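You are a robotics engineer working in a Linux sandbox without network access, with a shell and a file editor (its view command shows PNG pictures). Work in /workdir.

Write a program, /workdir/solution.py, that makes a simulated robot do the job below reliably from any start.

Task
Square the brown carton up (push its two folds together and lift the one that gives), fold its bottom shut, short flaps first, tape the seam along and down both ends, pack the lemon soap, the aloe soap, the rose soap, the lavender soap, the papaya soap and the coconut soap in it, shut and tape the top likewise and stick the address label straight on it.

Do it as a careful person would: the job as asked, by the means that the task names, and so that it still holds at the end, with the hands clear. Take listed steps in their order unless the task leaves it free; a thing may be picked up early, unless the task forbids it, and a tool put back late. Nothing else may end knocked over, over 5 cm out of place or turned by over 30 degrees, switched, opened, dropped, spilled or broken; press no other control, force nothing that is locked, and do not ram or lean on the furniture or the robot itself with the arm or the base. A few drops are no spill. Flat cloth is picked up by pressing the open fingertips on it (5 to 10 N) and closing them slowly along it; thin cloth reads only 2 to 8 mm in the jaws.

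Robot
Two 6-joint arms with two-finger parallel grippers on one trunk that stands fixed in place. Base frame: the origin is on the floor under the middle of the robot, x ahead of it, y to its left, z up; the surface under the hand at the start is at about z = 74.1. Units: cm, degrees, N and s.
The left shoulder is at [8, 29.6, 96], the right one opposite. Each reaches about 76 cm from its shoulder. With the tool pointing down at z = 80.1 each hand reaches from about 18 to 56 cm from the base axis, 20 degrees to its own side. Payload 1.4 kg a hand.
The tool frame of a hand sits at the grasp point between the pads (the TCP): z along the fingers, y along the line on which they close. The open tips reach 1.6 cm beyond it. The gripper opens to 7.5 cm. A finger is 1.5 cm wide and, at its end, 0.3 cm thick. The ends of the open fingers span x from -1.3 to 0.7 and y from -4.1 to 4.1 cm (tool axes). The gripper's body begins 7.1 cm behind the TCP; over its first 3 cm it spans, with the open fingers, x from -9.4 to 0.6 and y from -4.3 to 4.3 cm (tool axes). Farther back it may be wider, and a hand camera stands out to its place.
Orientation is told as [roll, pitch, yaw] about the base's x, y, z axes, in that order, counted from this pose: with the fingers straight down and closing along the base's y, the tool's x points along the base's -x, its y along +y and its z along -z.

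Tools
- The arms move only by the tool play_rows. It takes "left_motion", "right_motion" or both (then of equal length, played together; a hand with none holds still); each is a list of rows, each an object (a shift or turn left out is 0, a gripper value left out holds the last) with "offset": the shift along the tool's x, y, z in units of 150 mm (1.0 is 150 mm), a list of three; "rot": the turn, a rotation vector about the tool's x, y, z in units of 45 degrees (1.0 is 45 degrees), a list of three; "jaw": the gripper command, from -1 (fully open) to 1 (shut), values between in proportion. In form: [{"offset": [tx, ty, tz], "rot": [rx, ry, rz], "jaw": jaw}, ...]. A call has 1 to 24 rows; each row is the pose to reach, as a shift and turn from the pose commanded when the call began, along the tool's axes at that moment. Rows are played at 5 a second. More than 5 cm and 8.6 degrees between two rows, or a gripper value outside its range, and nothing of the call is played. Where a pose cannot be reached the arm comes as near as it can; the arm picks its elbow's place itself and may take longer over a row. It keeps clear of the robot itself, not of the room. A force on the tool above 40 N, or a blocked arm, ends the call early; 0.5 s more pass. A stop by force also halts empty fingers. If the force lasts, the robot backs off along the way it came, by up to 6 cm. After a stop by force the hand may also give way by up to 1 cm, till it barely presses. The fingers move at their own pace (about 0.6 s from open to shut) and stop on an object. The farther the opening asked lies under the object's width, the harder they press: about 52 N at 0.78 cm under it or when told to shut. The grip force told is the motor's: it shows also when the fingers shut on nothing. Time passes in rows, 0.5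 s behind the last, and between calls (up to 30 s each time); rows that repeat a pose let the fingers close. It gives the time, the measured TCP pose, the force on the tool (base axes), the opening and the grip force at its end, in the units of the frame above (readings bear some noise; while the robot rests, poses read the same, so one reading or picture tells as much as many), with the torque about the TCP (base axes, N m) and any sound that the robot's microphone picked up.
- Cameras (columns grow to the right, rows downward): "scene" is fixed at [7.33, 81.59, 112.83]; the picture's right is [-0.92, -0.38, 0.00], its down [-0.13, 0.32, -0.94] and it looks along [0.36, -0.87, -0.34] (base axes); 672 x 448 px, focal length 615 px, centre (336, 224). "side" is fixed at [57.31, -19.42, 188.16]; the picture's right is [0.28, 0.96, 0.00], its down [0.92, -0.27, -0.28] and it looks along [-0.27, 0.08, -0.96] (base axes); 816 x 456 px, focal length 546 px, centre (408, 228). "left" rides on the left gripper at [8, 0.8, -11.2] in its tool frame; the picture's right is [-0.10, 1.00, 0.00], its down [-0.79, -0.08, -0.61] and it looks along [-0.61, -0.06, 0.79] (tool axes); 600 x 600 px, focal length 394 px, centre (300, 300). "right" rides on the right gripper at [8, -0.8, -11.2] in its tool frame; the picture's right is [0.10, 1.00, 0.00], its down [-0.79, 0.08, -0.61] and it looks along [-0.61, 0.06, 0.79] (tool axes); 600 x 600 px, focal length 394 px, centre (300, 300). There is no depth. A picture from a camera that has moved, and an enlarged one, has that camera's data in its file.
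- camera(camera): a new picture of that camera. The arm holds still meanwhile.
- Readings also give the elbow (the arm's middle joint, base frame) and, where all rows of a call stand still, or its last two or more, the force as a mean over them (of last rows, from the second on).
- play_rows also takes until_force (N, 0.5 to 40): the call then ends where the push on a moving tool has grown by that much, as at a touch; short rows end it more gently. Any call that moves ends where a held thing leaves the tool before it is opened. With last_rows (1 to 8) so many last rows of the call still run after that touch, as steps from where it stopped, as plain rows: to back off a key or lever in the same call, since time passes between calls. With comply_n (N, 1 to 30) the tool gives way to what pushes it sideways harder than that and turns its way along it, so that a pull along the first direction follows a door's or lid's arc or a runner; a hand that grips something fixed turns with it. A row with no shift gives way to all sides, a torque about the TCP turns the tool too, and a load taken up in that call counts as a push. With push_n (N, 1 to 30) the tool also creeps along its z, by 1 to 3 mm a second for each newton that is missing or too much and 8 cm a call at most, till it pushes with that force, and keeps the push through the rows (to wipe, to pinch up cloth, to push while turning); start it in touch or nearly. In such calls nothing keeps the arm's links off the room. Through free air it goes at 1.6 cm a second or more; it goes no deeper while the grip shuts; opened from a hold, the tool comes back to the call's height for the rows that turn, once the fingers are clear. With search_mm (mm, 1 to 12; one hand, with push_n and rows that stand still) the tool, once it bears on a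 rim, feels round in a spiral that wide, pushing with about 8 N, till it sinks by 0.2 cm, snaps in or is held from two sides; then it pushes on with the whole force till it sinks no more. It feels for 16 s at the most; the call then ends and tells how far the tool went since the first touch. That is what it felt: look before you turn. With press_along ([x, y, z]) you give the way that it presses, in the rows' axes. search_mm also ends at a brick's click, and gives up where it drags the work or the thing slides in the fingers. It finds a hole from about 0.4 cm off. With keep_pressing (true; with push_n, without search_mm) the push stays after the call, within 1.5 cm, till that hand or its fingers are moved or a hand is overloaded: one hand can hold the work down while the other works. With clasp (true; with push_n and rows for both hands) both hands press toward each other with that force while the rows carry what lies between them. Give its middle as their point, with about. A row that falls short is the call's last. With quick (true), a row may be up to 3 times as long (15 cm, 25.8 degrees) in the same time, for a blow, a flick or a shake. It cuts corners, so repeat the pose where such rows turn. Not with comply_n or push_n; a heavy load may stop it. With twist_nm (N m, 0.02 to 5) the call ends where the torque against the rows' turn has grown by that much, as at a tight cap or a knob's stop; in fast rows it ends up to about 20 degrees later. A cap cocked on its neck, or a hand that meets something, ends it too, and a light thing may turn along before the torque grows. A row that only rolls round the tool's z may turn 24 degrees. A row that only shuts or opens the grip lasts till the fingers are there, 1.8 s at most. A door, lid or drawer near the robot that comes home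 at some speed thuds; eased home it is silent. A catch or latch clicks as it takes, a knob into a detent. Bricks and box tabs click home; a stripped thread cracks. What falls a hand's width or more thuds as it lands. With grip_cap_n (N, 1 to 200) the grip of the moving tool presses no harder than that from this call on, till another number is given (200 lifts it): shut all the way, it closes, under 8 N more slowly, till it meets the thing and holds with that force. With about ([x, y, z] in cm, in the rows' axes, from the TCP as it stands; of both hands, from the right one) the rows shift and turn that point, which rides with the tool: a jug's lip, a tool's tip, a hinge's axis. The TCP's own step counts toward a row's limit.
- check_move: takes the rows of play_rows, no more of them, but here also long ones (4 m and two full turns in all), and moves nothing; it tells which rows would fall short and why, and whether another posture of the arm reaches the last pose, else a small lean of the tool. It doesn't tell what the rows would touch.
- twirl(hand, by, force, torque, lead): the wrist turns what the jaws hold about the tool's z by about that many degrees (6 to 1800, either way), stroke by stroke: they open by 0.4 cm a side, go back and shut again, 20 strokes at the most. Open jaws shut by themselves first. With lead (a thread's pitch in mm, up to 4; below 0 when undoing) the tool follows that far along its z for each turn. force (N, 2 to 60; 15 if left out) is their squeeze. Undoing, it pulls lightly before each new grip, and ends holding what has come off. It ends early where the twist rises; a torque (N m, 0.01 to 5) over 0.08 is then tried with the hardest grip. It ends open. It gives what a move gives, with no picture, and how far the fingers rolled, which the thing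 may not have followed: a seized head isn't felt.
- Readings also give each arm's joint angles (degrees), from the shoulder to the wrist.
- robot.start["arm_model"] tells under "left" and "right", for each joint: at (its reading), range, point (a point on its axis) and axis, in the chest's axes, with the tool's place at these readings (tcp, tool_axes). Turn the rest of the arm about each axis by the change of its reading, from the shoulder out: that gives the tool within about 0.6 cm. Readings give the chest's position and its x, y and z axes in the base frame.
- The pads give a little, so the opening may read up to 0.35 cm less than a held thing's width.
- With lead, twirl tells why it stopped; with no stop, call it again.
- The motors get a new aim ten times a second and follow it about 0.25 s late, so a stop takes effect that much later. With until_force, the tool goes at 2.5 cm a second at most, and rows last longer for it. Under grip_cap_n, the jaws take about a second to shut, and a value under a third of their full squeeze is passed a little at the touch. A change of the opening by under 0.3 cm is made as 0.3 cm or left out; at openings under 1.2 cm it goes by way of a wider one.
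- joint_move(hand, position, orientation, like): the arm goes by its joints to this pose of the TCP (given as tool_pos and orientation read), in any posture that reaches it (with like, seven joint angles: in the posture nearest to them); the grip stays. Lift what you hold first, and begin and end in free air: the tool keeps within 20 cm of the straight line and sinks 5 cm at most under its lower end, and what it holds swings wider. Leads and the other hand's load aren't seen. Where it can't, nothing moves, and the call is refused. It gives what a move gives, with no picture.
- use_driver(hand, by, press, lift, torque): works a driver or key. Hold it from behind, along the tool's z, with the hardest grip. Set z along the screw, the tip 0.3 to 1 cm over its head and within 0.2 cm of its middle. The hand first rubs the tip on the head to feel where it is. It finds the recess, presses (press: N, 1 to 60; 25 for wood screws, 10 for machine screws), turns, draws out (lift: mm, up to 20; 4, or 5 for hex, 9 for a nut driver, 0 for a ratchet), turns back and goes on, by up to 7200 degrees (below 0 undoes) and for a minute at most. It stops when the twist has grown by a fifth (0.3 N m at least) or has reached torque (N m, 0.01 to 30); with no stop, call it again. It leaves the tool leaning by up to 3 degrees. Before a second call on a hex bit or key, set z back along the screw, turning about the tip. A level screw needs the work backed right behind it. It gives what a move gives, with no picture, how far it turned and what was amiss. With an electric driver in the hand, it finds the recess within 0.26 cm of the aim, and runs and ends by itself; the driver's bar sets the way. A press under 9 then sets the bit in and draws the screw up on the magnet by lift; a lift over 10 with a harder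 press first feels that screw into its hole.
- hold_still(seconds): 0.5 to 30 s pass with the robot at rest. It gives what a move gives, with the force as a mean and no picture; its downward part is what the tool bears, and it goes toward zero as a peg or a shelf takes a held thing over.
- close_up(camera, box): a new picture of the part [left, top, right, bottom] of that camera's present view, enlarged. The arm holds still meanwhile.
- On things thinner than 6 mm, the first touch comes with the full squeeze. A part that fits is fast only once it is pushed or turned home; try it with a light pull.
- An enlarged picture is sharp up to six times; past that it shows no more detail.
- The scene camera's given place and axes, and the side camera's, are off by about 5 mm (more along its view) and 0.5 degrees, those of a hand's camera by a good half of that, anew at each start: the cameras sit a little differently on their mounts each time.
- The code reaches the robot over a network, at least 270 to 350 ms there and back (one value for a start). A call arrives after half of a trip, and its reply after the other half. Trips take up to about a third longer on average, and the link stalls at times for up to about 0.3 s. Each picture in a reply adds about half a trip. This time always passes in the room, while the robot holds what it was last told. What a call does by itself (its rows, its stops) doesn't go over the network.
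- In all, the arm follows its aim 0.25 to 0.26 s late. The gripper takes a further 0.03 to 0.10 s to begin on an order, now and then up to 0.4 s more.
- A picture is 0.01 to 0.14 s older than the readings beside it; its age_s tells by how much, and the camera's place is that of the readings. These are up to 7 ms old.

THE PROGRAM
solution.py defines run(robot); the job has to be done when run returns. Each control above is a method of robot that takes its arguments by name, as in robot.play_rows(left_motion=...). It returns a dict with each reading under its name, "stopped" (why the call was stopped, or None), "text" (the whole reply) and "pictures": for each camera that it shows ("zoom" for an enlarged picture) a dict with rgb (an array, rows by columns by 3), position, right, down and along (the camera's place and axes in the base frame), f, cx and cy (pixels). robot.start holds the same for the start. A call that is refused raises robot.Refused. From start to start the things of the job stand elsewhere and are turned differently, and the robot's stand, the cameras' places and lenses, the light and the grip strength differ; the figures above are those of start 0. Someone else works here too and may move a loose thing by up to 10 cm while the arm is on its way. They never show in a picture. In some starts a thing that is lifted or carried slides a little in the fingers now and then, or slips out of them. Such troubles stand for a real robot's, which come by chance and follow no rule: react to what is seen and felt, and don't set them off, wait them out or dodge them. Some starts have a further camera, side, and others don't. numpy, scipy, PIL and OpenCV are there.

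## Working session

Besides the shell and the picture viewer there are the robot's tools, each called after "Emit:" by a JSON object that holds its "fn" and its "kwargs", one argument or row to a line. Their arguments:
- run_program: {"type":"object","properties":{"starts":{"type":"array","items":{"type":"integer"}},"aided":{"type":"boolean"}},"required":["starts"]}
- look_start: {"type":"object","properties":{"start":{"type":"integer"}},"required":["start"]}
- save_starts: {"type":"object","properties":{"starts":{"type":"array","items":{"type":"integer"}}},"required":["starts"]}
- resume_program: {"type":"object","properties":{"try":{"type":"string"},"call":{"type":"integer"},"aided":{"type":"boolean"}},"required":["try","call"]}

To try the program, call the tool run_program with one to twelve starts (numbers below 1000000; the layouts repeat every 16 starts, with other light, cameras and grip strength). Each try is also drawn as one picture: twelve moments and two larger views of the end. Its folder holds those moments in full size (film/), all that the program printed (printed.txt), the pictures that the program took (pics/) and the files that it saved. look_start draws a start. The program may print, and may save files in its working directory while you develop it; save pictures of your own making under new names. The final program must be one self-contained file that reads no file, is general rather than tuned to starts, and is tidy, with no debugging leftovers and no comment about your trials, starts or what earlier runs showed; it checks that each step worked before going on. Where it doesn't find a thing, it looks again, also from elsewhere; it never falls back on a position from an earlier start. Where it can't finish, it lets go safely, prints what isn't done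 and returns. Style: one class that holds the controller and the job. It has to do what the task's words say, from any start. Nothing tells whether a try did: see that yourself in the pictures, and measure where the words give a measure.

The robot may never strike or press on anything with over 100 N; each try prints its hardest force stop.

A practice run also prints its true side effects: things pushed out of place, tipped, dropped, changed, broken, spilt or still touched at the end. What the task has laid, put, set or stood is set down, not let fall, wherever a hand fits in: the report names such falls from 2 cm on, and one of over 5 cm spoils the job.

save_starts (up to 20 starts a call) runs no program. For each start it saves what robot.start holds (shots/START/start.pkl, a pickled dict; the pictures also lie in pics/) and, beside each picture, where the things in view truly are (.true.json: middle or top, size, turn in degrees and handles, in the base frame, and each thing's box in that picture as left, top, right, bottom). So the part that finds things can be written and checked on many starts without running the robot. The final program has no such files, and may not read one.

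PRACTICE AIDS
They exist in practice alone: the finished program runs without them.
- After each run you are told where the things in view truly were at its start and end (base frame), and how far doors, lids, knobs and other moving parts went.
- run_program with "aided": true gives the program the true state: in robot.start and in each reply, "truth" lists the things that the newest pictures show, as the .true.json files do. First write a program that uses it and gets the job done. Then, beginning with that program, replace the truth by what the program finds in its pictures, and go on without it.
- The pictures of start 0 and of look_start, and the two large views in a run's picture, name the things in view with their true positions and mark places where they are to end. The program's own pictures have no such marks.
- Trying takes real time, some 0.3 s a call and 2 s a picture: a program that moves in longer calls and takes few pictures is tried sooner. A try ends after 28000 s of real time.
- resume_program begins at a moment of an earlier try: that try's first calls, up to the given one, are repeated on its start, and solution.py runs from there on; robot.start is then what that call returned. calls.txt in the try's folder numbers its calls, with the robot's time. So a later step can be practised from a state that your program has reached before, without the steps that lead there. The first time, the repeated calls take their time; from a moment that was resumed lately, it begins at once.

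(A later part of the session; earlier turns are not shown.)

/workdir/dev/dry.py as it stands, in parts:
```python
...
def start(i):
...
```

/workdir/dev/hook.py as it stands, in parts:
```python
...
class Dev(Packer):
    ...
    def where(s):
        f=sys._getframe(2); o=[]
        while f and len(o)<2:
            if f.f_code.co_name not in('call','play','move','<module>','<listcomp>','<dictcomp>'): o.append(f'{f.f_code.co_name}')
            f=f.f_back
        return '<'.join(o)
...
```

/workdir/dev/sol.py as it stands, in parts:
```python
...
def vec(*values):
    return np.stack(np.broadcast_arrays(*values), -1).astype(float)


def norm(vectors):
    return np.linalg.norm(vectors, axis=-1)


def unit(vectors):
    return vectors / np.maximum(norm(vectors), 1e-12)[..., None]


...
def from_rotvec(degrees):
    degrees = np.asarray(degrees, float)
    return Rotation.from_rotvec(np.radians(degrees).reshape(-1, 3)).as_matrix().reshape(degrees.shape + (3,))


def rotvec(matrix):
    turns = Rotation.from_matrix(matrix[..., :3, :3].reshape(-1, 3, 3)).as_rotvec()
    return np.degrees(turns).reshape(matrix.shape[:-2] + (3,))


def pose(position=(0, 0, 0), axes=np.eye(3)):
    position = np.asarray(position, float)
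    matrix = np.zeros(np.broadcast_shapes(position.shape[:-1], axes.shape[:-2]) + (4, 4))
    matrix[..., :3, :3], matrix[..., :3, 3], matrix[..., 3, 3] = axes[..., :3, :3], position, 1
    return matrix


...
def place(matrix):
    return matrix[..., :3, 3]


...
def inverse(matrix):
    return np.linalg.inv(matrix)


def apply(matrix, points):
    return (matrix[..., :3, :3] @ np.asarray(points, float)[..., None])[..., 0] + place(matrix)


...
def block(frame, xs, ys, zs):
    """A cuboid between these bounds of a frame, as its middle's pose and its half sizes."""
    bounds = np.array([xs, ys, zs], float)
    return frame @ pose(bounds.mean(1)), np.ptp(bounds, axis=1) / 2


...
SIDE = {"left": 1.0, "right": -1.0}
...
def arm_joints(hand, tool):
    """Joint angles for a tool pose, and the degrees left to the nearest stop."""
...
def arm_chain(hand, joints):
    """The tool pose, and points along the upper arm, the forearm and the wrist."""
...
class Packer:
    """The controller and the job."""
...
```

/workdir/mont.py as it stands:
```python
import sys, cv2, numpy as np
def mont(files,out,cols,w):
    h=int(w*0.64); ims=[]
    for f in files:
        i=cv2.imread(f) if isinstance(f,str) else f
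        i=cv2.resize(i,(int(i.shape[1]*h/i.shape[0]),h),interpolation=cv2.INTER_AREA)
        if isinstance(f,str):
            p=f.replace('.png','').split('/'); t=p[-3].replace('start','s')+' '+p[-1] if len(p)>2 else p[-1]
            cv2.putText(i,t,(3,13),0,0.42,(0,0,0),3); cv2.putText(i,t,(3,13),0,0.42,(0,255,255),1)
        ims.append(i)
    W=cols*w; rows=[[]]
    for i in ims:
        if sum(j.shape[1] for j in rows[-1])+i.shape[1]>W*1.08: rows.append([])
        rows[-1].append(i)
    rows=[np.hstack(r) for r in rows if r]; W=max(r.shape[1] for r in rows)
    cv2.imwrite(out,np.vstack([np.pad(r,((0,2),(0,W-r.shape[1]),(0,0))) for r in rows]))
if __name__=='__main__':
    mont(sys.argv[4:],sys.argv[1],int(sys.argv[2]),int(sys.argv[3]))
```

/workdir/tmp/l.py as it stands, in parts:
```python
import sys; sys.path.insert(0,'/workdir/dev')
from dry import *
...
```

View /workdir/tmp/m.png

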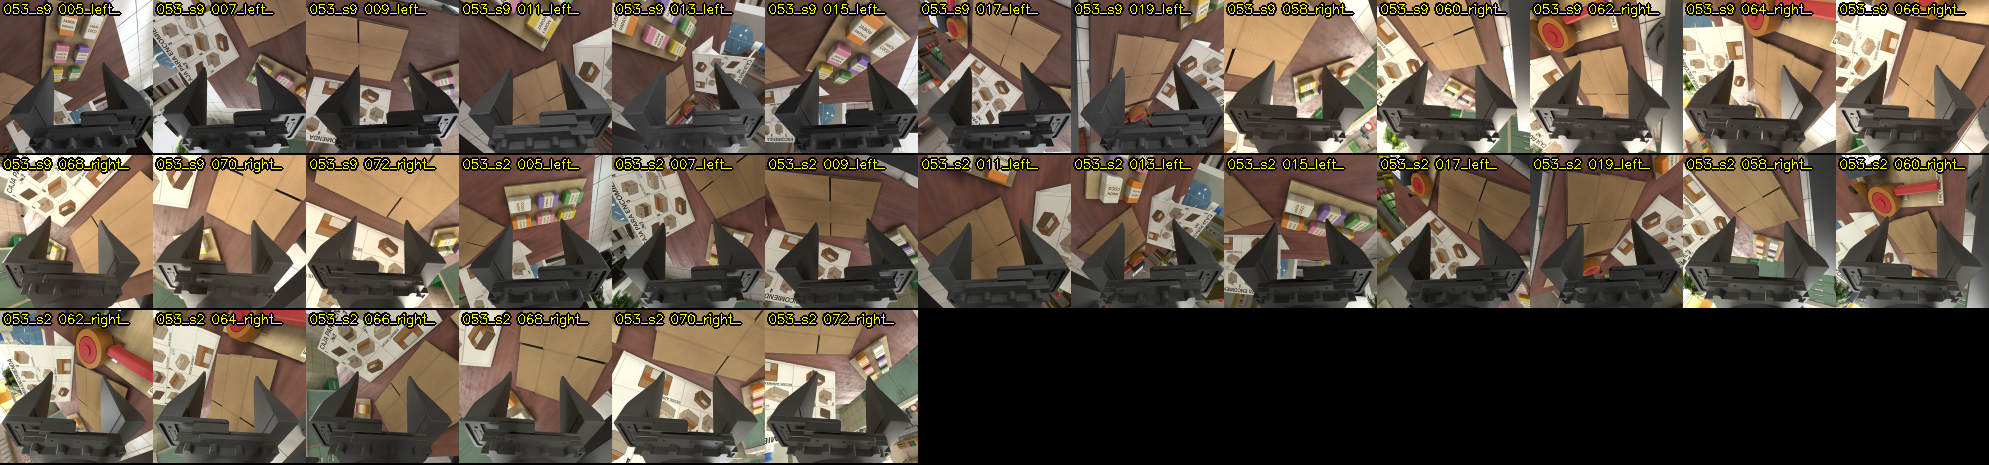

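```bash
mkdir -p /workdir/tmp/ba && cd /workdir && cat > tmp/ba/feat.py <<'E'
import sys,glob,pickle,itertools; sys.path.insert(0,'/workdir/dev')
from sol import *
def load(run):
    V=[]
    for f in sorted(glob.glob(f'/workdir/runs/{run}/im/*.pkl')):
        d=pickle.load(open(f,'rb')); cam=f.split('/')[-1].split('_')[1]; c=d['cam']
        V.append(dict(name=cam,file=f[:-4]+'.png',C=pose(c['position'],Rotation.from_matrix(np.c_[c['right'],c['down'],c['along']]).as_matrix()),f=c['f'],c=vec(c['cx'],c['cy']),at=d['at'].get(cam),truth=d['truth']))
    return V
if __name__=='__main__':
    run=sys.argv[1]; V=load(run); sift=cv2.SIFT_create(3000,contrastThreshold=0.012)
    mask={}
    for h in SIDE:
        st=np.array([cv2.imread(v['file']) for v in V if v['name']==h]).astype(float)
        sat=np.percentile(st.max(-1)-st.min(-1),80,axis=0)
        mask[h]=cv2.erode((sat>22).astype(np.uint8),np.ones((15,15)))
    for v in V:
        g=cv2.imread(v['file'],0); k,d=sift.detectAndCompute(g,mask.get(v['name']))
        v['uv']=(np.array([p.pt for p in k])+.5-v['c'])/v['f']; v['d']=np.sqrt(d/d.sum(1,keepdims=True))
    print([len(v['uv']) for v in V])
    M=[]
    for i,j in itertools.combinations(range(len(V)),2):
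        a,b=V[i],V[j]; D=2-2*a['d']@b['d'].T; o=np.argpartition(D,1,axis=1)[:,:2]; r=np.arange(len(D))
        ok=(D[r,o[:,0]]<.6*D[r,o[:,1]])&(D.argmin(0)[o[:,0]]==r)
        ia,ib=r[ok],o[ok,0]
        if len(ia)<15: continue
        E,m=cv2.findEssentialMat(a['uv'][ia],b['uv'][ib],np.eye(3),cv2.RANSAC,.999,1/400)
        m=m.ravel()>0
        if m.sum()>=15: M.append((i,j,ia[m],ib[m]))
    for v in V: del v['d']
    print(len(M),sum(len(m[2]) for m in M))
    pickle.dump((V,M),open(f'/workdir/tmp/ba/{run}.pkl','wb'))
E
time python3 tmp/ba/feat.py 053_start9; python3 tmp/ba/feat.py 053_start2
cat > tmp/ba/ba.py <<'E'
import sys,pickle; sys.path.insert(0,'/workdir/dev')
from sol import *
from scipy.sparse import coo_matrix
from scipy.sparse.csgraph import connected_components
np.set_printoptions(precision=2,suppress=True,linewidth=200)
run=sys.argv[1]; V,M=pickle.load(open(f'/workdir/tmp/ba/{run}.pkl','rb'))
n=len(V); C0=np.array([v['C'] for v in V]); hand=np.array([v['at'] is not None for v in V])
piv=np.array([place(v['at']) if v['at'] is not None else place(v['C']) for v in V])
def cams(x): return pose(piv+x[:,:3])@pose(axes=from_rotvec(x[:,3:]))@pose(-piv)@C0
I=np.concatenate([[m[0]]*len(m[2]) for m in M]); J=np.concatenate([[m[1]]*len(m[2]) for m in M])
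A=np.concatenate([V[m[0]]['uv'][m[2]] for m in M]); B=np.concatenate([V[m[1]]['uv'][m[3]] for m in M]); A=unit(np.c_[A,np.ones(len(A))]);B=unit(np.c_[B,np.ones(len(B))])
sig=np.where(hand[:,None],[.6]*3+[3]*3,[.3]*3+[.3]*3)
def epi(Ci,Cj):
    a=(Ci[:,:3,:3]@A[...,None])[...,0]; b=(Cj[:,:3,:3]@B[...,None])[...,0]; t=unit(place(Cj)-place(Ci))
    return 400*(np.cross(a,b)*t).sum(-1)/np.sqrt(norm(np.cross(a,t))**2+norm(np.cross(b,t))**2)
x=np.zeros((n,6))
for sc in (30,20,10,6,4,3,2,1.5,1,1,1):
    C=cams(x); r=epi(C[I],C[J]); w=1/(1+(r/sc)**2)**2/sc**2/10
    Jm=np.zeros((len(r),n,6),np.float32)
    for k in range(6):
        C2=cams(x+1e-3*np.eye(6)[k]); Jm[np.arange(len(r)),I,k]=(epi(C2[I],C[J])-r)/1e-3; Jm[np.arange(len(r)),J,k]=(epi(C[I],C2[J])-r)/1e-3
    Jm=Jm.reshape(len(r),-1); P=1/sig.ravel()**2
    x-=np.linalg.solve(Jm.T@(Jm*w[:,None].astype(np.float32))+np.diag(P),Jm.T@(w*r)+P*x.ravel()).reshape(n,6)
print('epi',np.median(abs(r)),(abs(r)<1).mean())
off=np.cumsum([0]+[len(v['uv']) for v in V]); a=np.concatenate([off[m[0]]+m[2] for m in M])[abs(r)<1.2]; b=np.concatenate([off[m[1]]+m[3] for m in M])[abs(r)<1.2]
lab=connected_components(coo_matrix((a*0+1,(a,b)),shape=(off[-1],)*2),directed=False)[1]
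ci=np.repeat(np.arange(n),np.diff(off)); uv=np.concatenate([v['uv'] for v in V]); keep=np.bincount(lab)[lab]>=3
pi=np.unique(lab[keep],return_inverse=True)[1]; ci=ci[keep]; uv=uv[keep]; m=pi.max()+1
C=cams(x); d=unit((C[ci,:3,:3]@np.c_[uv,np.ones(len(uv))][...,None])[...,0]); Q=np.eye(3)-d[:,:,None]*d[:,None]
H=np.zeros((m,3,3)); g=np.zeros((m,3)); np.add.at(H,pi,Q); np.add.at(g,pi,(Q@place(C[ci])[...,None])[...,0]); Pt=np.linalg.solve(H+1e-9*np.eye(3),g[...,None])[...,0]
def rep(x,Pt):
    p=apply(inverse(cams(x))[ci],Pt[pi]); return 400*(p[:,:2]/np.maximum(p[:,2:],1)-uv)
for sc in (3,2,1.5,1,1,1,.7,.7,.7,.7,.7,.7):
    r=rep(x,Pt); w=1/(1+(norm(r)/sc)**2)**2/.4**2
    Jc=np.stack([(rep(x+1e-4*e,Pt)-r)/1e-4 for e in np.eye(6)],-1); Jp=np.stack([(rep(x,Pt+1e-4*e)-r)/1e-4 for e in np.eye(3)],-1)
    T=lambda a,b:np.einsum('n,nki,nkj->nij',w,a,b)
    U=np.zeros((n,6,6));np.add.at(U,ci,T(Jc,Jc)); Vv=np.zeros((m,3,3));np.add.at(Vv,pi,T(Jp,Jp)); W=np.zeros((m,n,6,3));np.add.at(W,(pi,ci),T(Jc,Jp))
    gc=np.zeros((n,6));np.add.at(gc,ci,T(Jc,r[...,None])[...,0]); gp=np.zeros((m,3));np.add.at(gp,pi,T(Jp,r[...,None])[...,0])
    Vi=np.linalg.inv(Vv+1e-3*np.eye(3)); W=W.reshape(m,-1,3); WV=W@Vi
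    import scipy.linalg as sl
    S=sl.block_diag(*U)+np.diag(P)-WV.transpose(1,0,2).reshape(6*n,-1)@W.transpose(1,0,2).reshape(6*n,-1).T
    dx=-np.linalg.solve(S,gc.ravel()+P*x.ravel()-np.einsum('mij,mj->i',WV,gp)); x+=dx.reshape(n,6)
    Pt-=(Vi@(gp+np.einsum('mij,i->mj',W,dx))[...,None])[...,0]
print('rep',np.median(norm(r)),(norm(r)<1).mean(),m)
cnt=np.bincount(ci[norm(r)<1],minlength=n); sd=np.sqrt(np.diag(np.linalg.inv(S))).reshape(n,6)
pickle.dump((V,x,cnt,S-np.diag(P),Pt),open(f'/workdir/tmp/ba/{run}_x.pkl','wb'))
for v,xi,c in zip(V,x,cnt):
    if v['at'] is None: print(v['name'],c,xi)
    else: print(v['name'][0],c,xi[:3].round(1),xi[3:].round(1),'tool',(xi[:3]@v['at'][:3,:3]).round(1),(xi[3:]@v['at'][:3,:3]).round(1),arm_joints(v['name'],v['at'])[0].round().astype(int))
E
time python3 tmp/ba/ba.py 053_start9
```

```text
[437, 764, 362, 280, 874, 600, 626, 422, 609, 680, 579, 756, 738, 784, 322, 628, 383, 652, 720, 637, 413, 562, 510, 293, 472, 363, 1246, 1102, 820, 946, 783, 1205, 605, 543, 1317, 765, 786, 687, 668, 1302, 1010, 872, 1202, 927, 574, 1525, 1276, 1396, 817, 1268, 831, 1159, 1753, 1380]
678 24090
[475, 747, 299, 291, 718, 516, 591, 333, 522, 544, 563, 586, 640, 713, 597, 356, 524, 679, 669, 310, 580, 405, 369, 292, 269, 245, 744, 703, 835, 455, 771, 491, 387, 1087, 472, 463, 604, 462, 1011, 718, 862, 758, 439, 1095, 808, 895, 646, 977, 416, 821, 1027, 643, 2090, 1518]
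589 20530
epi 0.17250522456982137 0.9477376504773765
rep 0.2600792091432501 0.8202468252548739 1833
l 97 [0.1 0.3 0.3] [ 1.3 -1.7 -1.7] tool [ 0.   0.4 -0.2] [-1.5 -1.5  1.7] [  4 -15 120  57 101 -22]
l 263 [ 0.  -0.3  0.2] [ 0.9 -2.7 -1.5] tool [ 0.3 -0.2 -0.1] [ 2.  -1.   2.3] [33  5 76 71 90 99]
l 67 [-0.1 -0.6 -0.3] [-0.3 -2.  -1.9] tool [ 0.3 -0.5  0.3] [ 1.2 -1.6  1.9] [53 11 93 69 95 74]
l 37 [ 0.1 -0.2  0.2] [ 0.5 -1.9 -2. ] tool [-0.1  0.2 -0.1] [-2.  -0.1  1.9] [ 34  11 112  42 106 -63]
l 148 [-0.1  0.6  0.6] [ 2.6 -2.6 -1. ] tool [ 0.5  0.4 -0.6] [-1.9  1.1  3.1] [-13 -34 144  30  67 -95]
l 86 [0.  0.6 0.1] [ 1.9 -2.3 -1.7] tool [ 0.   0.6 -0.1] [-1.4 -1.9  2.5] [ -9 -10 132  40  81 -14]
l 146 [-0.1 -0.2 -0. ] [ 0.5 -3.5 -1.1] tool [ 0.2 -0.1  0.1] [ 1.1 -1.9  2.9] [ 39 -15 117  45  73  71]
l 88 [-0.2 -0.3 -0.1] [ 0.2 -1.8 -1.5] tool [-0.1 -0.4  0. ] [-1.3 -1.4  1.3] [ 64  -1 123  45 117   1]
l 186 [-0.5 -0.3  0.2] [ 0.5 -1.7 -1. ] tool [-0.4  0.  -0.5] [-1.7  0.5  1.1] [ 73 -19 132  44 137 -60]
l 160 [-0.5 -0.2  0.2] [ 0.6 -1.9 -1. ] tool [-0.3 -0.1 -0.5] [-1.8  0.1  1.3] [ 78 -20 138  37 137 -42]
l 57 [-0.2  0.4  0.7] [ 2.4 -1.5 -1.2] tool [ 0.6  0.3 -0.6] [-2.  1.  2.] [-10 -22 139  19  98 -99]
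l 188 [-0.2 -0.4  0.2] [ 0.8 -2.3 -1.5] tool [ 0.4 -0.2 -0.2] [ 1.6 -1.3  1.9] [ 39 -31 127  55 104  81]
l 214 [-0.  -0.2 -0.1] [ 0.7 -3.3 -1.7] tool [ 0.1 -0.1  0.1] [ 0.1 -2.1  3.1] [25  1 86 71 69 40]
l 180 [ 0.  -0.   0.1] [ 0.8 -3.  -1.4] tool [-0.  -0.1 -0. ] [-0.1 -2.2  2.5] [ 28 -20 112  62  79  31]
l 39 [ 0.   0.2 -0.5] [ 0.9 -3.9 -2.1] tool [-0.5  0.2  0.2] [ 0.8 -1.8  4.1] [-4 35 82 76 48 57]
l 133 [-0.   0.6  0.5] [ 2.3 -2.3 -1.5] tool [ 0.4  0.4 -0.5] [-2.3  0.5  2.8] [-13 -45 140  54  78 -84]
l 81 [0.1 0.3 0.1] [ 2.  -2.6 -1.6] tool [-0.3 -0.1 -0.2] [ 1.6 -1.5  2.9] [-11 -26 121  70  67  74]
l 189 [-0.   0.1  0.1] [ 1.3 -3.1 -1.3] tool [-0.1  0.  -0.1] [ 1.1 -2.   2.7] [ 15 -36 135  50  76  56]
l 149 [-0.2  0.2  0.6] [ 1.8 -2.5 -1. ] tool [ 0.1  0.3 -0.6] [-2.2  0.3  2.3] [ 15 -36 149  17  93 -78]
l 138 [0.1 0.8 0.1] [ 2.5 -2.3 -2. ] tool [ 0.5  0.6 -0.3] [-2.3 -0.   3.1] [-23 -10 113  63  70 -67]
l 111 [-0.2  0.6 -0.5] [ 1.8 -3.7 -1.6] tool [-0.3  0.7 -0.1] [-0.2 -2.   4. ] [-16  16 117  55  44  21]
l 132 [ 0.  -0.   0.2] [ 0.8 -2.  -1.6] tool [-0.1  0.1 -0.2] [-1.6 -1.4  1.6] [ 29 -23 115  66 107 -20]
l 124 [-0.1  0.1  0.1] [ 1.8 -3.1 -1.7] tool [-0.   0.1 -0.2] [ 1.6 -1.2  3.4] [  0 -19 128  48  64  80]
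l 78 [-0.1 -0.1 -0.2] [ 0.7 -2.6 -1.4] tool [0.1 0.  0.2] [ 0.9 -1.7  2.3] [43 33 84 32 91 71]
l 53 [-0.1 -0.5 -0.4] [-0.2 -2.2 -1.6] tool [-0.2 -0.5  0.4] [-1.2 -1.6  2. ] [63 15 89 61 94 11]
l 85 [ 0.1  0.  -0.2] [ 0.7 -2.8 -2.3] tool [-0.2 -0.   0.2] [ 0.9 -2.1  2.9] [ 11   5 102  71  76  52]
r 192 [ 0.3 -0.6  0.1] [-1.9  1.4  0. ] tool [ 0.1 -0.6 -0.4] [0.9 2.1 0.8] [33 37 72 64 65  1]
r 316 [ 0.1 -0.7 -0.1] [-2.2  0.6 -0.1] tool [ 0.6 -0.4  0. ] [ 0.5  2.2 -0.7] [ 60  -8 109  63 107  -3]
r 63 [-0.3  0.  -0.1] [-0.4  2.1  0.1] tool [ 0.1  0.3 -0. ] [-1.8  1.1 -0.3] [  4 -34 137  57  95 -66]
r 120 [-0.3  0.  -0.9] [ 0.4  2.4 -0.3] tool [0.1 0.9 0.4] [-2.4  0.   0.8] [-15 -42 162  12  71 -99]
r 197 [ 0.1 -0.4 -0. ] [-2.1  0.7 -0.2] tool [0.3 0.1 0.2] [-0.6  1.3 -1.8] [ 60 -14 147  28 144 -47]
r 363 [ 0.  -0.4 -0.7] [-2.   1.5 -0.1] tool [0.  0.7 0.3] [-2.   0.  -1.5] [ 45 -17 141   4 121 -99]
r 140 [ 0.4 -0.6  0.2] [-2.5  0.8 -0.2] tool [ 0.7 -0.3  0. ] [-1.4  2.  -1. ] [ 57  41  61  72 114 -53]
r 129 [-0.2 -0.   0.2] [-1.3  2.   0.3] tool [ 0.1  0.1 -0.3] [ 0.1  2.4 -0.1] [ 18  41  61  72  83 -11]
r 353 [-0.1 -0.5 -0.1] [-1.8  1.6 -0.1] tool [ 0.3 -0.5 -0.1] [1.1 2.1 0.5] [31 19 75 67 74 11]
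r 193 [0.3 0.2 0. ] [-0.7  1.8  0. ] tool [0.1 0.3 0.1] [ 1.6 -0.4  1. ] [  0  -9 133  44  52  82]
r 159 [-0.2 -0.2 -0.1] [-1.8  1.1 -0.1] tool [0.3 0.  0. ] [ 0.5  1.5 -1.4] [ 49  18 111  37 132   5]
r 193 [-0.   0.1 -0.2] [-1.3  1.5  0. ] tool [ 0.  -0.1  0.2] [1.9 0.1 0.2] [ 21  -9 139  24  73  70]
r 90 [0.3 0.3 0.4] [-1.   1.2 -0.1] tool [-0.1  0.3 -0.4] [1.4 0.7 0.1] [21 22 96 65 89 45]
r 207 [ 0.  -0.5 -0.1] [-1.4  1.8  0.3] tool [ 0.2 -0.4 -0.3] [0.5 1.9 1.1] [ 20   2 113  56  49  -5]
r 297 [-0.1  0.2  0.2] [-0.8  1.9  0.3] tool [ 0.1  0.2 -0.2] [0.9 1.9 0.2] [10 29 79 65 74 15]
r 66 [-0.  -0.1  0.3] [-0.9  2.1 -0.1] tool [ 0.2 -0.1 -0.3] [-2.1  0.8 -0.6] [ 15  -9 103  75 107 -78]
r 259 [-0.1 -0.2 -0.4] [-1.7  1.2 -0.2] tool [ 0.1 -0.3  0.2] [ 2.1  0.1 -0.4] [ 37 -13 123  39  95  66]
r 261 [ 0.3 -0.5  0. ] [-2.5  0.7 -0.2] tool [0.5 0.1 0.2] [-1.5  1.4 -1.5] [ 61  20  85  59 129 -65]
r 121 [0.1 0.2 0. ] [-1.6  1.4  0.1] tool [0.  0.2 0. ] [ 2.1 -0.   0.3] [24 31 83 52 72 68]
r 382 [-0.3  0.1 -0.1] [-1.   1.7  0. ] tool [ 0.3 -0.1  0.1] [1.7 0.9 0.2] [ 16 -16 107  64  76  48]
r 214 [-0.4 -0.4 -0.2] [-1.4  1.6 -0.2] tool [ 0.6 -0.2 -0.1] [ 0.6  2.  -0. ] [ 31 -27 119  62  90   4]
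r 360 [-0.3 -0.4 -0.6] [-1.3  2.2 -0.1] tool [0.5 0.6 0.2] [-2.3  1.  -0.1] [ 20  -5 105  41  86 -77]
r 163 [ 0.  -0.3 -0.1] [-2.   0.7 -0. ] tool [-0.  -0.3  0.1] [ 1.9  0.7 -0.6] [ 52  11 105  50 102  50]
r 309 [-0.2 -0.2 -0. ] [-0.8  1.9  0.2] tool [ 0.2 -0.1 -0.1] [0.8 1.7 0.9] [  8 -14 114  65  56  11]
r 107 [ 0.2 -0.1 -0.2] [-2.3  0.1  0.1] tool [-0.1 -0.1  0.3] [ 2.  -0.6 -0.9] [ 63  36  73  66 109  81]
r 393 [-0.1 -0.2 -0.2] [-2.   1.2  0.1] tool [0.1 0.3 0.1] [-1.2  0.9 -1.8] [ 50 -12 119  42 133 -66]
scene 76 [ 0.43  0.55  0.11  0.32 -0.31 -0.14]
side 220 [ 0.23  0.43 -0.03  0.04  0.14 -0.22]
real	0m49.872s
user	1m30.045s
sys	0m0.625s

real	0m2.550s
user	0m4.475s
sys	0m0.174s
```

```bash
cd /workdir && python3 tmp/ba/ba.py 053_start2 | grep -v '^[lr] ' ; cat > tmp/ba/fit.py <<'E'
import sys,pickle; sys.path.insert(0,'/workdir/dev')
from sol import *
np.set_printoptions(precision=2,suppress=True,linewidth=200)
def sag(h,q):
    # levers of gravity: d(height of masses)/dq
    def hs(q):
        T,L=arm_chain(h,q); return np.array([apply(T,(-4,0,-10))[2],L[3,2],L[2,2]])
    return np.array([(hs(q+.01*e)-hs(q))/np.radians(.01) for e in np.eye(6)])/30
for run in sys.argv[1:]:
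  V,x,cnt,S,Pt=pickle.load(open(f'/workdir/tmp/ba/{run}_x.pkl','rb')); n=len(V)
  for mode in (0,1,2):
    K=6+6+8+12; A=np.zeros((n,6,2*K+12)); sig=np.r_[np.tile(np.r_[[.5,1,1,2,2,2],[.2]*3,[.3]*3,[2 if mode else 1e-4]*8,[.5 if mode==2 else 1e-4]*12],2),[.3]*12]
    last={}
    for i,v in enumerate(V):
        h=v['name']
        if v['at'] is None: A[i,:,2*K+6*(h=='side'):][:,:6]=np.eye(6); continue
        q=arm_joints(h,v['at'])[0]; T=arm_chain(h,q)[0]; N=arm_chain(h,q+.01*np.eye(6))[0]
        J=np.c_[place(N)-place(T),rotvec(N@inverse(T))].T/.01
        R=v['C'][:3,:3]; r=place(T)-place(v['C'])
        Mt=np.block([[R,np.cross(R.T,r).T*np.pi/180],[0*R,R]])
        g=sag(h,q); d=np.tanh((q-last.get(h,q))/2); last[h]=q
        A[i,:,K*(h=='right'):][:,:K]=np.c_[J,Mt,J[:,1:]*g[1:,0],J[:,1:3]*g[1:3,1],J[:,1]*g[1,2],J*d,J*np.tanh(g[:,0]*30)]
    Af=A.reshape(6*n,-1); p=np.linalg.solve(Af.T@S@Af+np.diag(1/sig**2),Af.T@S@x.ravel()); e=(x.ravel()-Af@p)
    print(run,mode,'chi',(e@S@e).round(),'res sd',e.reshape(n,6)[:-2].std(0),'mean',e.reshape(n,6)[:-2].mean(0))
    for k in (0,K): print('   off',p[k:k+6],'mount',p[k+6:k+12],*(['sag',p[k+12:k+20]] if mode else []),*(['\n      dir',p[k+20:k+26],'sgn',p[k+26:k+32]] if mode==2 else []))
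    print('   fixed',p[-12:])
E
python3 tmp/ba/fit.py 053_start9 053_start2
```

```text
epi 0.16644084029218675 0.9323429128105212
rep 0.23952737951208772 0.8206442166910688 1568
scene 87 [ 0.12 -0.17 -0.17 -0.27 -0.09 -0.12]
side 138 [ 0.16 -0.25 -0.75 -0.08 -0.05 -0.22]
053_start9 0 chi 57938.0 res sd [0.63 0.29 0.12 0.24 0.22 0.16] mean [ 0.29  1.02 -0.28  0.16 -0.69  1.92]
   off [ 1.8   0.78 -0.15 -2.22  0.59 -3.  ] mount [-0.29  0.09 -0.46  0.02  0.51 -0.56]
   off [-1.51  0.7   0.41  1.79  0.45 -0.54] mount [ 0.36  0.38 -1.19 -0.04 -0.37  0.81]
   fixed [-1.82 -0.19  0.55  0.38  0.69 -1.6   0.26 -0.6   0.85  0.02  1.01 -2.21]
053_start9 1 chi 45870.0 res sd [0.64 0.28 0.15 0.2  0.2  0.18] mean [ 0.35  1.06 -0.2   0.17 -0.7   1.92]
   off [ 1.91 -1.19  0.15 -2.72  0.58 -3.59] mount [-0.45  0.09 -0.36  0.02  0.92 -1.05] sag [-1.05  2.31 -2.73 -0.   -3.63 -0.85 -2.77  1.61]
   off [-1.46 -3.29  3.5   2.06  0.46 -1.46] mount [ 0.52  0.26 -0.96  0.   -0.88  1.56] sag [ -0.21   0.66  -1.95  -2.4  -16.94  -3.99   3.03   3.89]
   fixed [-1.7  -0.23  0.42  0.4   0.68 -1.47  0.08 -0.7   0.68  0.07  0.98 -2.18]
053_start9 2 chi 6062.0 res sd [0.57 0.21 0.15 0.13 0.17 0.12] mean [ 0.18  0.93 -0.07  0.19 -0.68  1.7 ]
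   off [ 1.73 -0.78  0.85 -2.61  0.56 -2.26] mount [-0.17 -0.   -0.29  0.03  0.13  0.06] sag [-0.82  0.61 -1.07  0.44  0.03 -0.94  0.36  1.48] 
      dir [-0.18 -0.01  0.01 -0.   -0.09 -0.07] sgn [ 0.    0.19 -0.21 -0.07 -0.13  0.15]
   off [-1.31  0.55  0.08  1.93  0.52 -0.45] mount [ 0.27  0.22 -0.83  0.03 -0.15  0.69] sag [ 0.57 -0.73 -0.99 -1.29 -0.38 -0.67  1.02 -0.2 ] 
      dir [-0.18 -0.04 -0.   -0.02 -0.03 -0.05] sgn [-0.   -0.14 -0.02 -0.15 -0.16 -0.18]
   fixed [-1.26  0.06  0.16  0.39  0.53 -1.24 -0.01 -0.23  0.08 -0.06  0.73 -1.88]
053_start2 0 chi 58820.0 res sd [0.35 0.2  0.19 0.29 0.25 0.37] mean [-0.02 -0.38 -0.28 -0.22 -1.21 -0.78]
   off [-1.64  1.31 -0.77  0.35 -1.53  0.72] mount [-0.41  0.22 -0.78  0.13  1.22 -1.84]
   off [-0.73  0.71  0.09 -1.87 -3.42 -3.29] mount [ 0.39  0.19 -0.73 -0.1  -1.63  1.79]
   fixed [ 0.94 -0.46  0.22  0.11  1.25  0.15  1.7  -0.06  0.02  0.13  0.91  0.52]
053_start2 1 chi 35300.0 res sd [0.29 0.19 0.17 0.18 0.16 0.23] mean [ 0.28 -0.22 -0.27 -0.18 -1.24 -0.68]
   off [-1.18 -0.76 -1.32  0.59 -1.56  1.57] mount [-0.36  0.15 -0.53  0.15  0.91 -1.32] sag [ -0.59   1.2   -2.05  -1.88 -14.71  -0.83  -2.42   0.76]
   off [-0.65 -5.43  4.55 -1.89 -3.41 -4.42] mount [ 0.65  0.22 -0.58 -0.04 -2.33  2.68] sag [ -2.87   3.58  -2.76  -2.49 -16.97  -2.71   0.28   4.86]
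   fixed [ 0.89 -0.29  0.17  0.01  1.1   0.35  1.31 -0.22 -0.45  0.1   0.94  0.42]
053_start2 2 chi 6716.0 res sd [0.36 0.26 0.18 0.15 0.14 0.17] mean [ 0.07 -0.38  0.04 -0.16 -1.29 -0.87]
   off [-1.35  0.   -0.17  0.36 -1.57  3.27] mount [ 0.06  0.04 -0.39  0.15 -0.16  0.07] sag [ 0.16 -0.99 -0.28 -1.68  0.16 -0.83  1.08 -0.07] 
      dir [-0.16 -0.04 -0.01 -0.   -0.05 -0.06] sgn [-0.   -0.    0.04 -0.11 -0.13 -0.43]
   off [-0.52 -0.67  0.19 -1.74 -3.41 -1.22] mount [-0.05  0.08 -0.34 -0.02 -0.32  0.11] sag [-0.92  0.66 -1.02 -2.82  2.06 -0.16 -0.87  0.5 ] 
      dir [-0.15 -0.05 -0.03 -0.02 -0.02 -0.04] sgn [ 0.    0.17 -0.05 -0.12 -0.08 -0.51]
   fixed [ 1.43  0.22 -0.03 -0.15  1.03  0.56  1.35 -0.04 -1.17  0.1   0.89  0.76]
```

```bash
cd /workdir && cat > tmp/ba/fit2.py <<'E'
import sys,pickle; sys.path.insert(0,'/workdir/dev')
from sol import *
np.set_printoptions(precision=2,suppress=True,linewidth=200)
def sag(h,q):
    def hs(q):
        T,L=arm_chain(h,q); return np.array([apply(T,(-3,0,-10))[2],L[3,2],L[2,2]])
    return np.array([(hs(q+.01*e)-hs(q))/np.radians(.01) for e in np.eye(6)])/30
for run in sys.argv[1:]:
  V,x,cnt,S,Pt=pickle.load(open(f'/workdir/tmp/ba/{run}_x.pkl','rb')); n=len(V)
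  for mode in ((0,0),(2,0),(2,2)):
    K=6+6+5+12+6; A=np.zeros((n,6,2*K+12)); sig=np.r_[np.tile(np.r_[[1.5,1.5,1.5,2,2,2],[.3]*3,[.3]*3,[2]*5,[.3]*12,[mode[0]+1e-4]*3,[mode[1]+1e-4]*3],2),[.3]*12]
    last={}
    for i,v in enumerate(V):
        h=v['name']
        if v['at'] is None: A[i,:,2*K+6*(h=='side'):][:,:6]=np.eye(6); continue
        q=arm_joints(h,v['at'])[0]; T=arm_chain(h,q)[0]; N=arm_chain(h,q+.01*np.eye(6))[0]
        J=np.c_[place(N)-place(T),rotvec(N@inverse(T))].T/.01
        ad=lambda R,r: np.block([[R,np.cross(R.T,r).T*np.pi/180],[0*R,R]])
        g=sag(h,q); d=np.tanh((q-last.get(h,q))/2); last[h]=q
        A[i,:,K*(h=='right'):][:,:K]=np.c_[J,ad(v['C'][:3,:3],place(T)-place(v['C'])),J[:,1:]*(g[1:,0]+np.r_[g[1:3,1],0,0,0]+np.r_[g[1,2],0,0,0,0]),J*d,J*np.tanh((g[:,0]+np.r_[0,g[1:3,1],0,0,0])*100),ad(np.eye(3),place(T)-vec(6,30*SIDE[h],96))]
    Af=A.reshape(6*n,-1); N=np.diag(np.tile([.03]*3+[.06]*3,n))**2; S2=np.linalg.solve(np.eye(6*n)+S@N,S)
    H=Af.T@S2@Af+np.diag(1/sig**2); p=np.linalg.solve(H,Af.T@S2@x.ravel()); e=(x.ravel()-Af@p); sd=np.sqrt(np.diag(np.linalg.inv(H)))
    print(run,mode,'chi',(e@S2@e).round(),((p/sig)**2).sum().round(),'tcp err mean',[(A@p)[k:k+26,:3].mean(0) for k in (0,26)])
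    for k in (0,K): print('   off',p[k:k+6],'mount',p[k+6:k+12],'sag',p[k+12:k+17],'\n      dir',p[k+17:k+23],'sgn',p[k+23:k+29],'base',p[k+29:k+35])
    print('   fixed',p[-12:])
  print('sd',sd[:K])
E
python3 tmp/ba/fit2.py 053_start9 053_start2; python3 - <<'E'
import pickle,sys; sys.path.insert(0,'/workdir/dev')
from sol import *
np.set_printoptions(precision=3,suppress=True,linewidth=200)
for r in ('053_start9','053_start2'):
    s=pickle.load(open(f'/workdir/runs/{r}/start.pkl','rb')); print(s['chest position'],s['chest axes'],s['left_joint angles'])
    p=Packer(type('R',(),dict(start=s))); print(arm_joints('left',p.at['left'])[0])
print(s['arm_model']['left'])
E
```

```text
053_start9 (0, 0) chi 372.0 98.0 tcp err mean [array([ 0.23, -0.78,  0.06]), array([-0.64, -1.23, -0.03])]
   off [ 1.75  0.67 -0.36 -2.25  0.61 -1.98] mount [-0.13 -0.01 -0.29  0.12 -0.    0.09] sag [-0.08 -0.11 -0.86 -0.57  0.24] 
      dir [-0.17 -0.    0.   -0.02 -0.08 -0.06] sgn [ 0.   -0.03  0.01 -0.05 -0.09  0.01] base [-0. -0.  0.  0. -0. -0.]
   off [-1.3   0.51 -0.01  1.73  0.55  0.17] mount [ 0.16  0.2  -0.82  0.13  0.24  0.17] sag [-0.11 -0.04 -1.43 -2.21 -0.47] 
      dir [-0.17 -0.01  0.02 -0.01 -0.03 -0.06] sgn [ 0.   -0.02  0.   -0.11 -0.09  0.04] base [ 0.  0. -0. -0. -0. -0.]
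   fixed [-1.28 -0.03  0.14  0.3   0.44 -1.19  0.15 -0.21  0.12 -0.09  0.76 -1.75]
053_start9 (2, 0) chi 182.0 29.0 tcp err mean [array([-1.06, -0.69,  0.02]), array([-0.93, -0.85, -0.1 ])]
   off [-0.16  0.4   0.08 -2.66  0.64 -2.13] mount [-0.11  0.02 -0.22  0.13  0.03  0.1 ] sag [-0.13 -0.17 -0.91 -0.97  0.85] 
      dir [-0.16 -0.01  0.02  0.01 -0.08 -0.06] sgn [ 0.   -0.02 -0.   -0.1  -0.09 -0.01] base [-1.65 -0.76  0.18  0.   -0.    0.  ]
   off [0.39 0.11 0.01 2.   0.57 0.11] mount [ 0.14  0.26 -0.88  0.09  0.23  0.16] sag [-0.15 -0.07 -1.02 -1.87 -0.19] 
      dir [-0.16 -0.05 -0.02 -0.02 -0.03 -0.05] sgn [ 0.   -0.   -0.   -0.12 -0.09  0.01] base [ 0.3  -0.34 -0.28 -0.   -0.    0.  ]
   fixed [ 0.    0.13  0.26  0.24  0.33  0.04  0.24  0.01 -0.19 -0.08  0.71 -0.07]
053_start9 (2, 2) chi 163.0 23.0 tcp err mean [array([-0.57, -0.67,  0.07]), array([-0.44, -0.82, -0.06])]
   off [-0.04  0.38  0.16 -2.64  0.62 -2.09] mount [-0.11  0.03 -0.22  0.14  0.02  0.09] sag [-0.12 -0.13 -0.97 -0.86  0.68] 
      dir [-0.16 -0.01  0.01  0.   -0.08 -0.05] sgn [ 0.   -0.02 -0.01 -0.09 -0.09 -0.01] base [-1.12 -0.72 -0.06  0.15 -0.7   0.08]
   off [ 0.13  0.05 -0.03  2.04  0.54  0.14] mount [ 0.13  0.26 -0.89  0.06  0.24  0.17] sag [-0.14 -0.08 -0.95 -1.59 -0.63] 
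      dir [-0.16 -0.05 -0.02 -0.02 -0.03 -0.05] sgn [ 0.   -0.    0.   -0.11 -0.09  0.01] base [ 0.8  -0.31 -0.61 -0.02 -0.63  0.23]
   fixed [ 0.16  0.16  0.22  0.25 -0.26 -0.04 -0.06 -0.03 -0.21 -0.03  0.2  -0.09]
sd [1.2  0.3  0.37 0.1  0.02 0.29 0.06 0.02 0.04 0.03 0.18 0.23 0.02 0.12 0.23 0.37 1.53 0.01 0.01 0.01 0.02 0.01 0.01 0.3  0.29 0.29 0.03 0.02 0.04 0.38 0.26 0.32 0.16 0.19 1.21]
053_start2 (0, 0) chi 526.0 85.0 tcp err mean [array([-0.24,  0.32,  0.18]), array([-0.04,  0.46,  0.18])]
   off [-1.34 -0.05 -0.37  0.08 -1.54  2.95] mount [ 0.01  0.05 -0.55  0.11  0.03 -0.1 ] sag [-0.22 -0.24 -0.32 -1.46  0.63] 
      dir [-0.14 -0.06 -0.01  0.   -0.06 -0.04] sgn [ 0.    0.    0.01 -0.13 -0.05 -0.07] base [ 0.  0. -0.  0. -0.  0.]
   off [-0.56 -0.37 -0.15 -1.73 -3.38 -1.17] mount [-0.11  0.09 -0.45 -0.01 -0.2  -0.13] sag [-0.21 -0.31 -0.12 -2.23  3.64] 
      dir [-0.14 -0.09 -0.07 -0.02 -0.02 -0.04] sgn [-0.    0.01  0.01 -0.13 -0.08 -0.15] base [-0. -0.  0. -0. -0. -0.]
   fixed [ 1.4   0.14  0.05 -0.14  0.78  0.61  0.84  0.06 -1.07  0.04  0.58  0.72]
053_start2 (2, 0) chi 247.0 41.0 tcp err mean [array([-0.98,  0.51,  0.57]), array([-1.14,  0.3 ,  0.54])]
   off [-0.54  0.54 -1.25  0.28 -1.53  3.11] mount [-0.04 -0.08 -0.51  0.14  0.   -0.08] sag [-0.15 -0.4  -0.61 -1.93  0.2 ] 
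      dir [-0.16 -0.03  0.    0.01 -0.05 -0.04] sgn [ 0.   -0.02  0.05 -0.09 -0.06 -0.03] base [-0.72  0.62  0.42  0.   -0.    0.  ]
   off [-1.02  0.14 -0.08 -1.88 -3.38 -0.98] mount [-0.1   0.02 -0.42  0.03 -0.15 -0.14] sag [-0.15 -0.09 -0.86 -2.44  2.67] 
      dir [-0.15 -0.05 -0.02 -0.01 -0.03 -0.05] sgn [ 0.   -0.01  0.   -0.08 -0.07 -0.1 ] base [-1.36 -0.04  0.46 -0.    0.   -0.  ]
   fixed [-0.13 -0.05  0.33 -0.07  0.9   0.17  0.38 -0.05 -0.33  0.05  0.77  0.07]
053_start2 (2, 2) chi 195.0 19.0 tcp err mean [array([-0.18,  0.48,  0.59]), array([-0.4 ,  0.3 ,  0.62])]
   off [-0.14  0.52 -1.09  0.29 -1.58  3.16] mount [-0.03 -0.06 -0.51  0.15 -0.02 -0.1 ] sag [-0.13 -0.34 -0.74 -1.73  0.01] 
      dir [-0.16 -0.02 -0.01  0.   -0.05 -0.04] sgn [ 0.   -0.02  0.04 -0.05 -0.06 -0.03] base [ 0.19  0.68 -0.01  0.1  -1.08  0.25]
   off [-0.4  -0.03 -0.17 -1.79 -3.43 -0.95] mount [-0.11  0.04 -0.44 -0.02 -0.15 -0.13] sag [-0.13 -0.1  -0.8  -1.76  1.47] 
      dir [-0.15 -0.04 -0.01 -0.02 -0.03 -0.05] sgn [-0.    0.    0.01 -0.06 -0.04 -0.07] base [-0.6  -0.01  0.02 -0.22 -0.84 -0.71]
   fixed [ 0.08  0.02  0.09 -0.09 -0.04  0.02 -0.02 -0.1  -0.16  0.07  0.01 -0.07]
sd [1.2  0.31 0.39 0.11 0.02 0.29 0.06 0.02 0.04 0.03 0.18 0.23 0.02 0.13 0.24 0.38 1.55 0.01 0.01 0.01 0.02 0.01 0.01 0.3  0.29 0.29 0.03 0.02 0.04 0.35 0.26 0.3  0.15 0.19 1.2 ]
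[-0.01, 0.0, 96.01] [[1.0, 0.0, 0.0], [0.0, 1.0, 0.0], [0.0, 0.0, 1.0]] [-0.8, 15.0, 0.0, 90.5, 74.6, 90.5, -1.5]
[-0.827 14.971 90.435 74.581 90.5   -1.527]
[0.01, -0.01, 96.01] [[1.0, 0.0002, 0.0], [-0.0002, 1.0, 0.0], [0.0, 0.0, 1.0]] [1.5, -5.5, 0.0, 110.9, 74.5, 90.1, 1.4]
[  1.519  -5.506 110.881  74.528  90.102   1.319]
{'at': [1.52, -5.48, 0.0, 110.86, 74.55, 90.09, 1.36], 'range': [[-148.0, 173.0], [-88.0, 118.0], [0.0, 0.0], [2.0, 175.0], [-88.0, 88.0], [2.0, 178.0], [-118.0, 118.0]], 'point': [[6.0, 30.0, -4.09], [8.0, 29.94, 0.0], [8.0, 29.94, 0.0], [5.48, 30.01, 26.28], [30.68, 29.34, 25.57], [34.64, 29.24, 18.17], [30.7, 29.35, 14.64]], 'axis': [[0.0, 0.0, -1.0], [0.0265, 0.9996, 0.0], [0.0, 0.0, 0.0], [0.0265, 0.9996, 0.0], [0.0265, 0.9996, 0.0], [0.9996, -0.0265, 0.0014], [-0.0014, -0.0015, 1.0]], 'slides': [False, False, False, False, False, False, False], 'tcp': [26.32, 29.38, 1.53], 'tool_axes': [[-1.0, 0.0029, -0.0014], [0.0029, 1.0, 0.0015], [0.0014, 0.0015, -1.0]]}
```

```bash
cd /workdir && sed -e 's/^for sc in (3,2,1.5,1,1,1,.7.*/uv0=uv.copy(); x0=x.copy(); Pt0=Pt.copy()\nk1,fs=float(sys.argv[2]),float(sys.argv[3]); uv=np.where(hand[ci][:,None],uv0*(1+k1*(uv0**2).sum(1,keepdims=True))*fs,uv0)\n&/' -e '/^pickle.dump/,$d' tmp/ba/ba.py > tmp/ba/ba2.py; cat >> tmp/ba/ba2.py <<'E'
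print(k1,fs,'cost',(norm(r)**2/(.49+norm(r)**2)).sum())
good=np.bincount(pi,norm(r)<.8,m)>=4; Q=Pt[good]; zt=[v['truth']['brown carton']['foot_top_z'][0] for v in V if 'brown carton' in v['truth']][0]
Q=Q[abs(Q[:,2]-zt)<2.5]
co=least_squares(lambda c:c[0]+np.radians(c[1])*(Q[:,0]-45)+np.radians(c[2])*Q[:,1]-Q[:,2],[zt,0,0],loss='cauchy',f_scale=.05); print(zt,co.x,(abs(co.fun)<.1).sum(),len(Q),x[-2:].ravel())
E
for a in "0 1" "0.01 1" "-0.01 1" "0 1.01" "0 0.99"; do python3 tmp/ba/ba2.py 053_start9 $a | tail -2; done;  python3 tmp/ba/ba2.py 053_start2 0 1 | tail -2
```

```text
0.0 1.0 cost 3186.5111641420654
74.0 [74.47 -0.51 -1.23] 129 448 [ 0.43  0.55  0.11  0.32 -0.31 -0.14  0.23  0.43 -0.03  0.04  0.14 -0.22]
0.01 1.0 cost 3489.1301689834727
74.0 [74.55 -0.51 -1.33] 142 421 [ 0.31  0.43  0.18  0.36 -0.27 -0.12  0.18  0.39  0.06  0.08  0.17 -0.21]
-0.01 1.0 cost 3460.1651096119317
74.0 [74.44 -0.75 -1.  ] 123 441 [ 0.51  0.63  0.04  0.32 -0.32 -0.16  0.27  0.51 -0.16 -0.    0.11 -0.22]
0.0 1.01 cost 3331.532229952198
74.0 [74.6  -1.05 -0.95] 125 441 [ 0.35  0.33  0.26  0.39 -0.21 -0.08  0.08  0.35  0.31  0.08  0.17 -0.2 ]
0.0 0.99 cost 3314.686642707323
74.0 [74.35 -0.81 -0.84] 118 437 [ 0.48  0.76 -0.01  0.27 -0.35 -0.21  0.35  0.51 -0.41  0.01  0.09 -0.23]
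0.0 1.0 cost 2632.765610715092
74.9 [74.79  0.19 -0.21] 171 411 [ 0.12 -0.17 -0.17 -0.27 -0.09 -0.12  0.16 -0.25 -0.75 -0.08 -0.05 -0.22]
```

```bash
cd /workdir && sed -e '/^good=/,$d' tmp/ba/ba2.py > tmp/ba/ba3.py; cat >> tmp/ba/ba3.py <<'E'
sz=np.sqrt(Vi[:,2,2]); good=(np.bincount(pi,norm(r)<.8,m)>=3)&(sz<.12); Q=Pt[good]; T={k:t for v in V for k,t in v['truth'].items()}; zt=T['brown carton']['foot_top_z'][0]
for k,t in T.items():
    if k.endswith('soap') or k=='address label':
        s=norm(Q[:,:2]-t['centre'][:2])<(2 if 'soap' in k else 4); print(k,t['centre'],s.sum(),(np.percentile(Q[s,2],70)-t['foot_top_z'][1]).round(2) if s.any() else '', Q[s,:2].mean(0)-t['centre'][:2])
im=np.full((900,1500,3),255,np.uint8)
for p in Q[abs(Q[:,2]-zt)<2]:
    cv2.putText(im,f'{(p[2]-zt)*10:.0f}',(int(750-p[1]*11),int(1050-p[0]*11)),0,.4,(0,0,255) if p[2]-zt<.7 else (0,0,0))
cv2.imwrite(f'/workdir/tmp/h_{run}.png',im)
E
python3 tmp/ba/ba3.py 053_start9 0 1 2>/dev/null| tail -7;python3 tmp/ba/ba3.py 053_start2 0 1 2>/dev/null| tail -7; python3 mont.py tmp/m.png 2 1000 tmp/h_053*.png
```

```text
lemon soap [47.9, 20.5, 76.7] 22 -0.38 [0.4  0.14]
aloe soap [54.1, 26.2, 76.7] 15 -0.44 [ 0.28 -0.31]
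rose soap [40.7, 28.4, 76.7] 30 -0.4 [ 0.32 -0.04]
lavender soap [46.9, 34.0, 76.7] 2 -0.41 [-0.13 -0.35]
papaya soap [33.5, 36.3, 76.7] 30 -0.37 [0.01 0.12]
coconut soap [39.7, 41.9, 76.7] 7 -0.34 [-0.05 -0.09]
address label [46.0, -53.9, 82.6] 0  [nan nan]
lemon soap [55.4, 43.3, 77.6] 1 -0.67 [-1.79  0.37]
aloe soap [47.7, 47.1, 77.6] 0  [nan nan]
rose soap [51.0, 34.2, 77.6] 5 -0.25 [0.15 0.31]
lavender soap [43.3, 38.0, 77.6] 3 -0.24 [-0.13  0.36]
papaya soap [46.5, 25.2, 77.6] 19 -0.24 [ 0.31 -0.16]
coconut soap [38.8, 28.9, 77.6] 25 -0.31 [0.08 0.02]
address label [41.7, -47.0, 83.6] 0  [nan nan]
```

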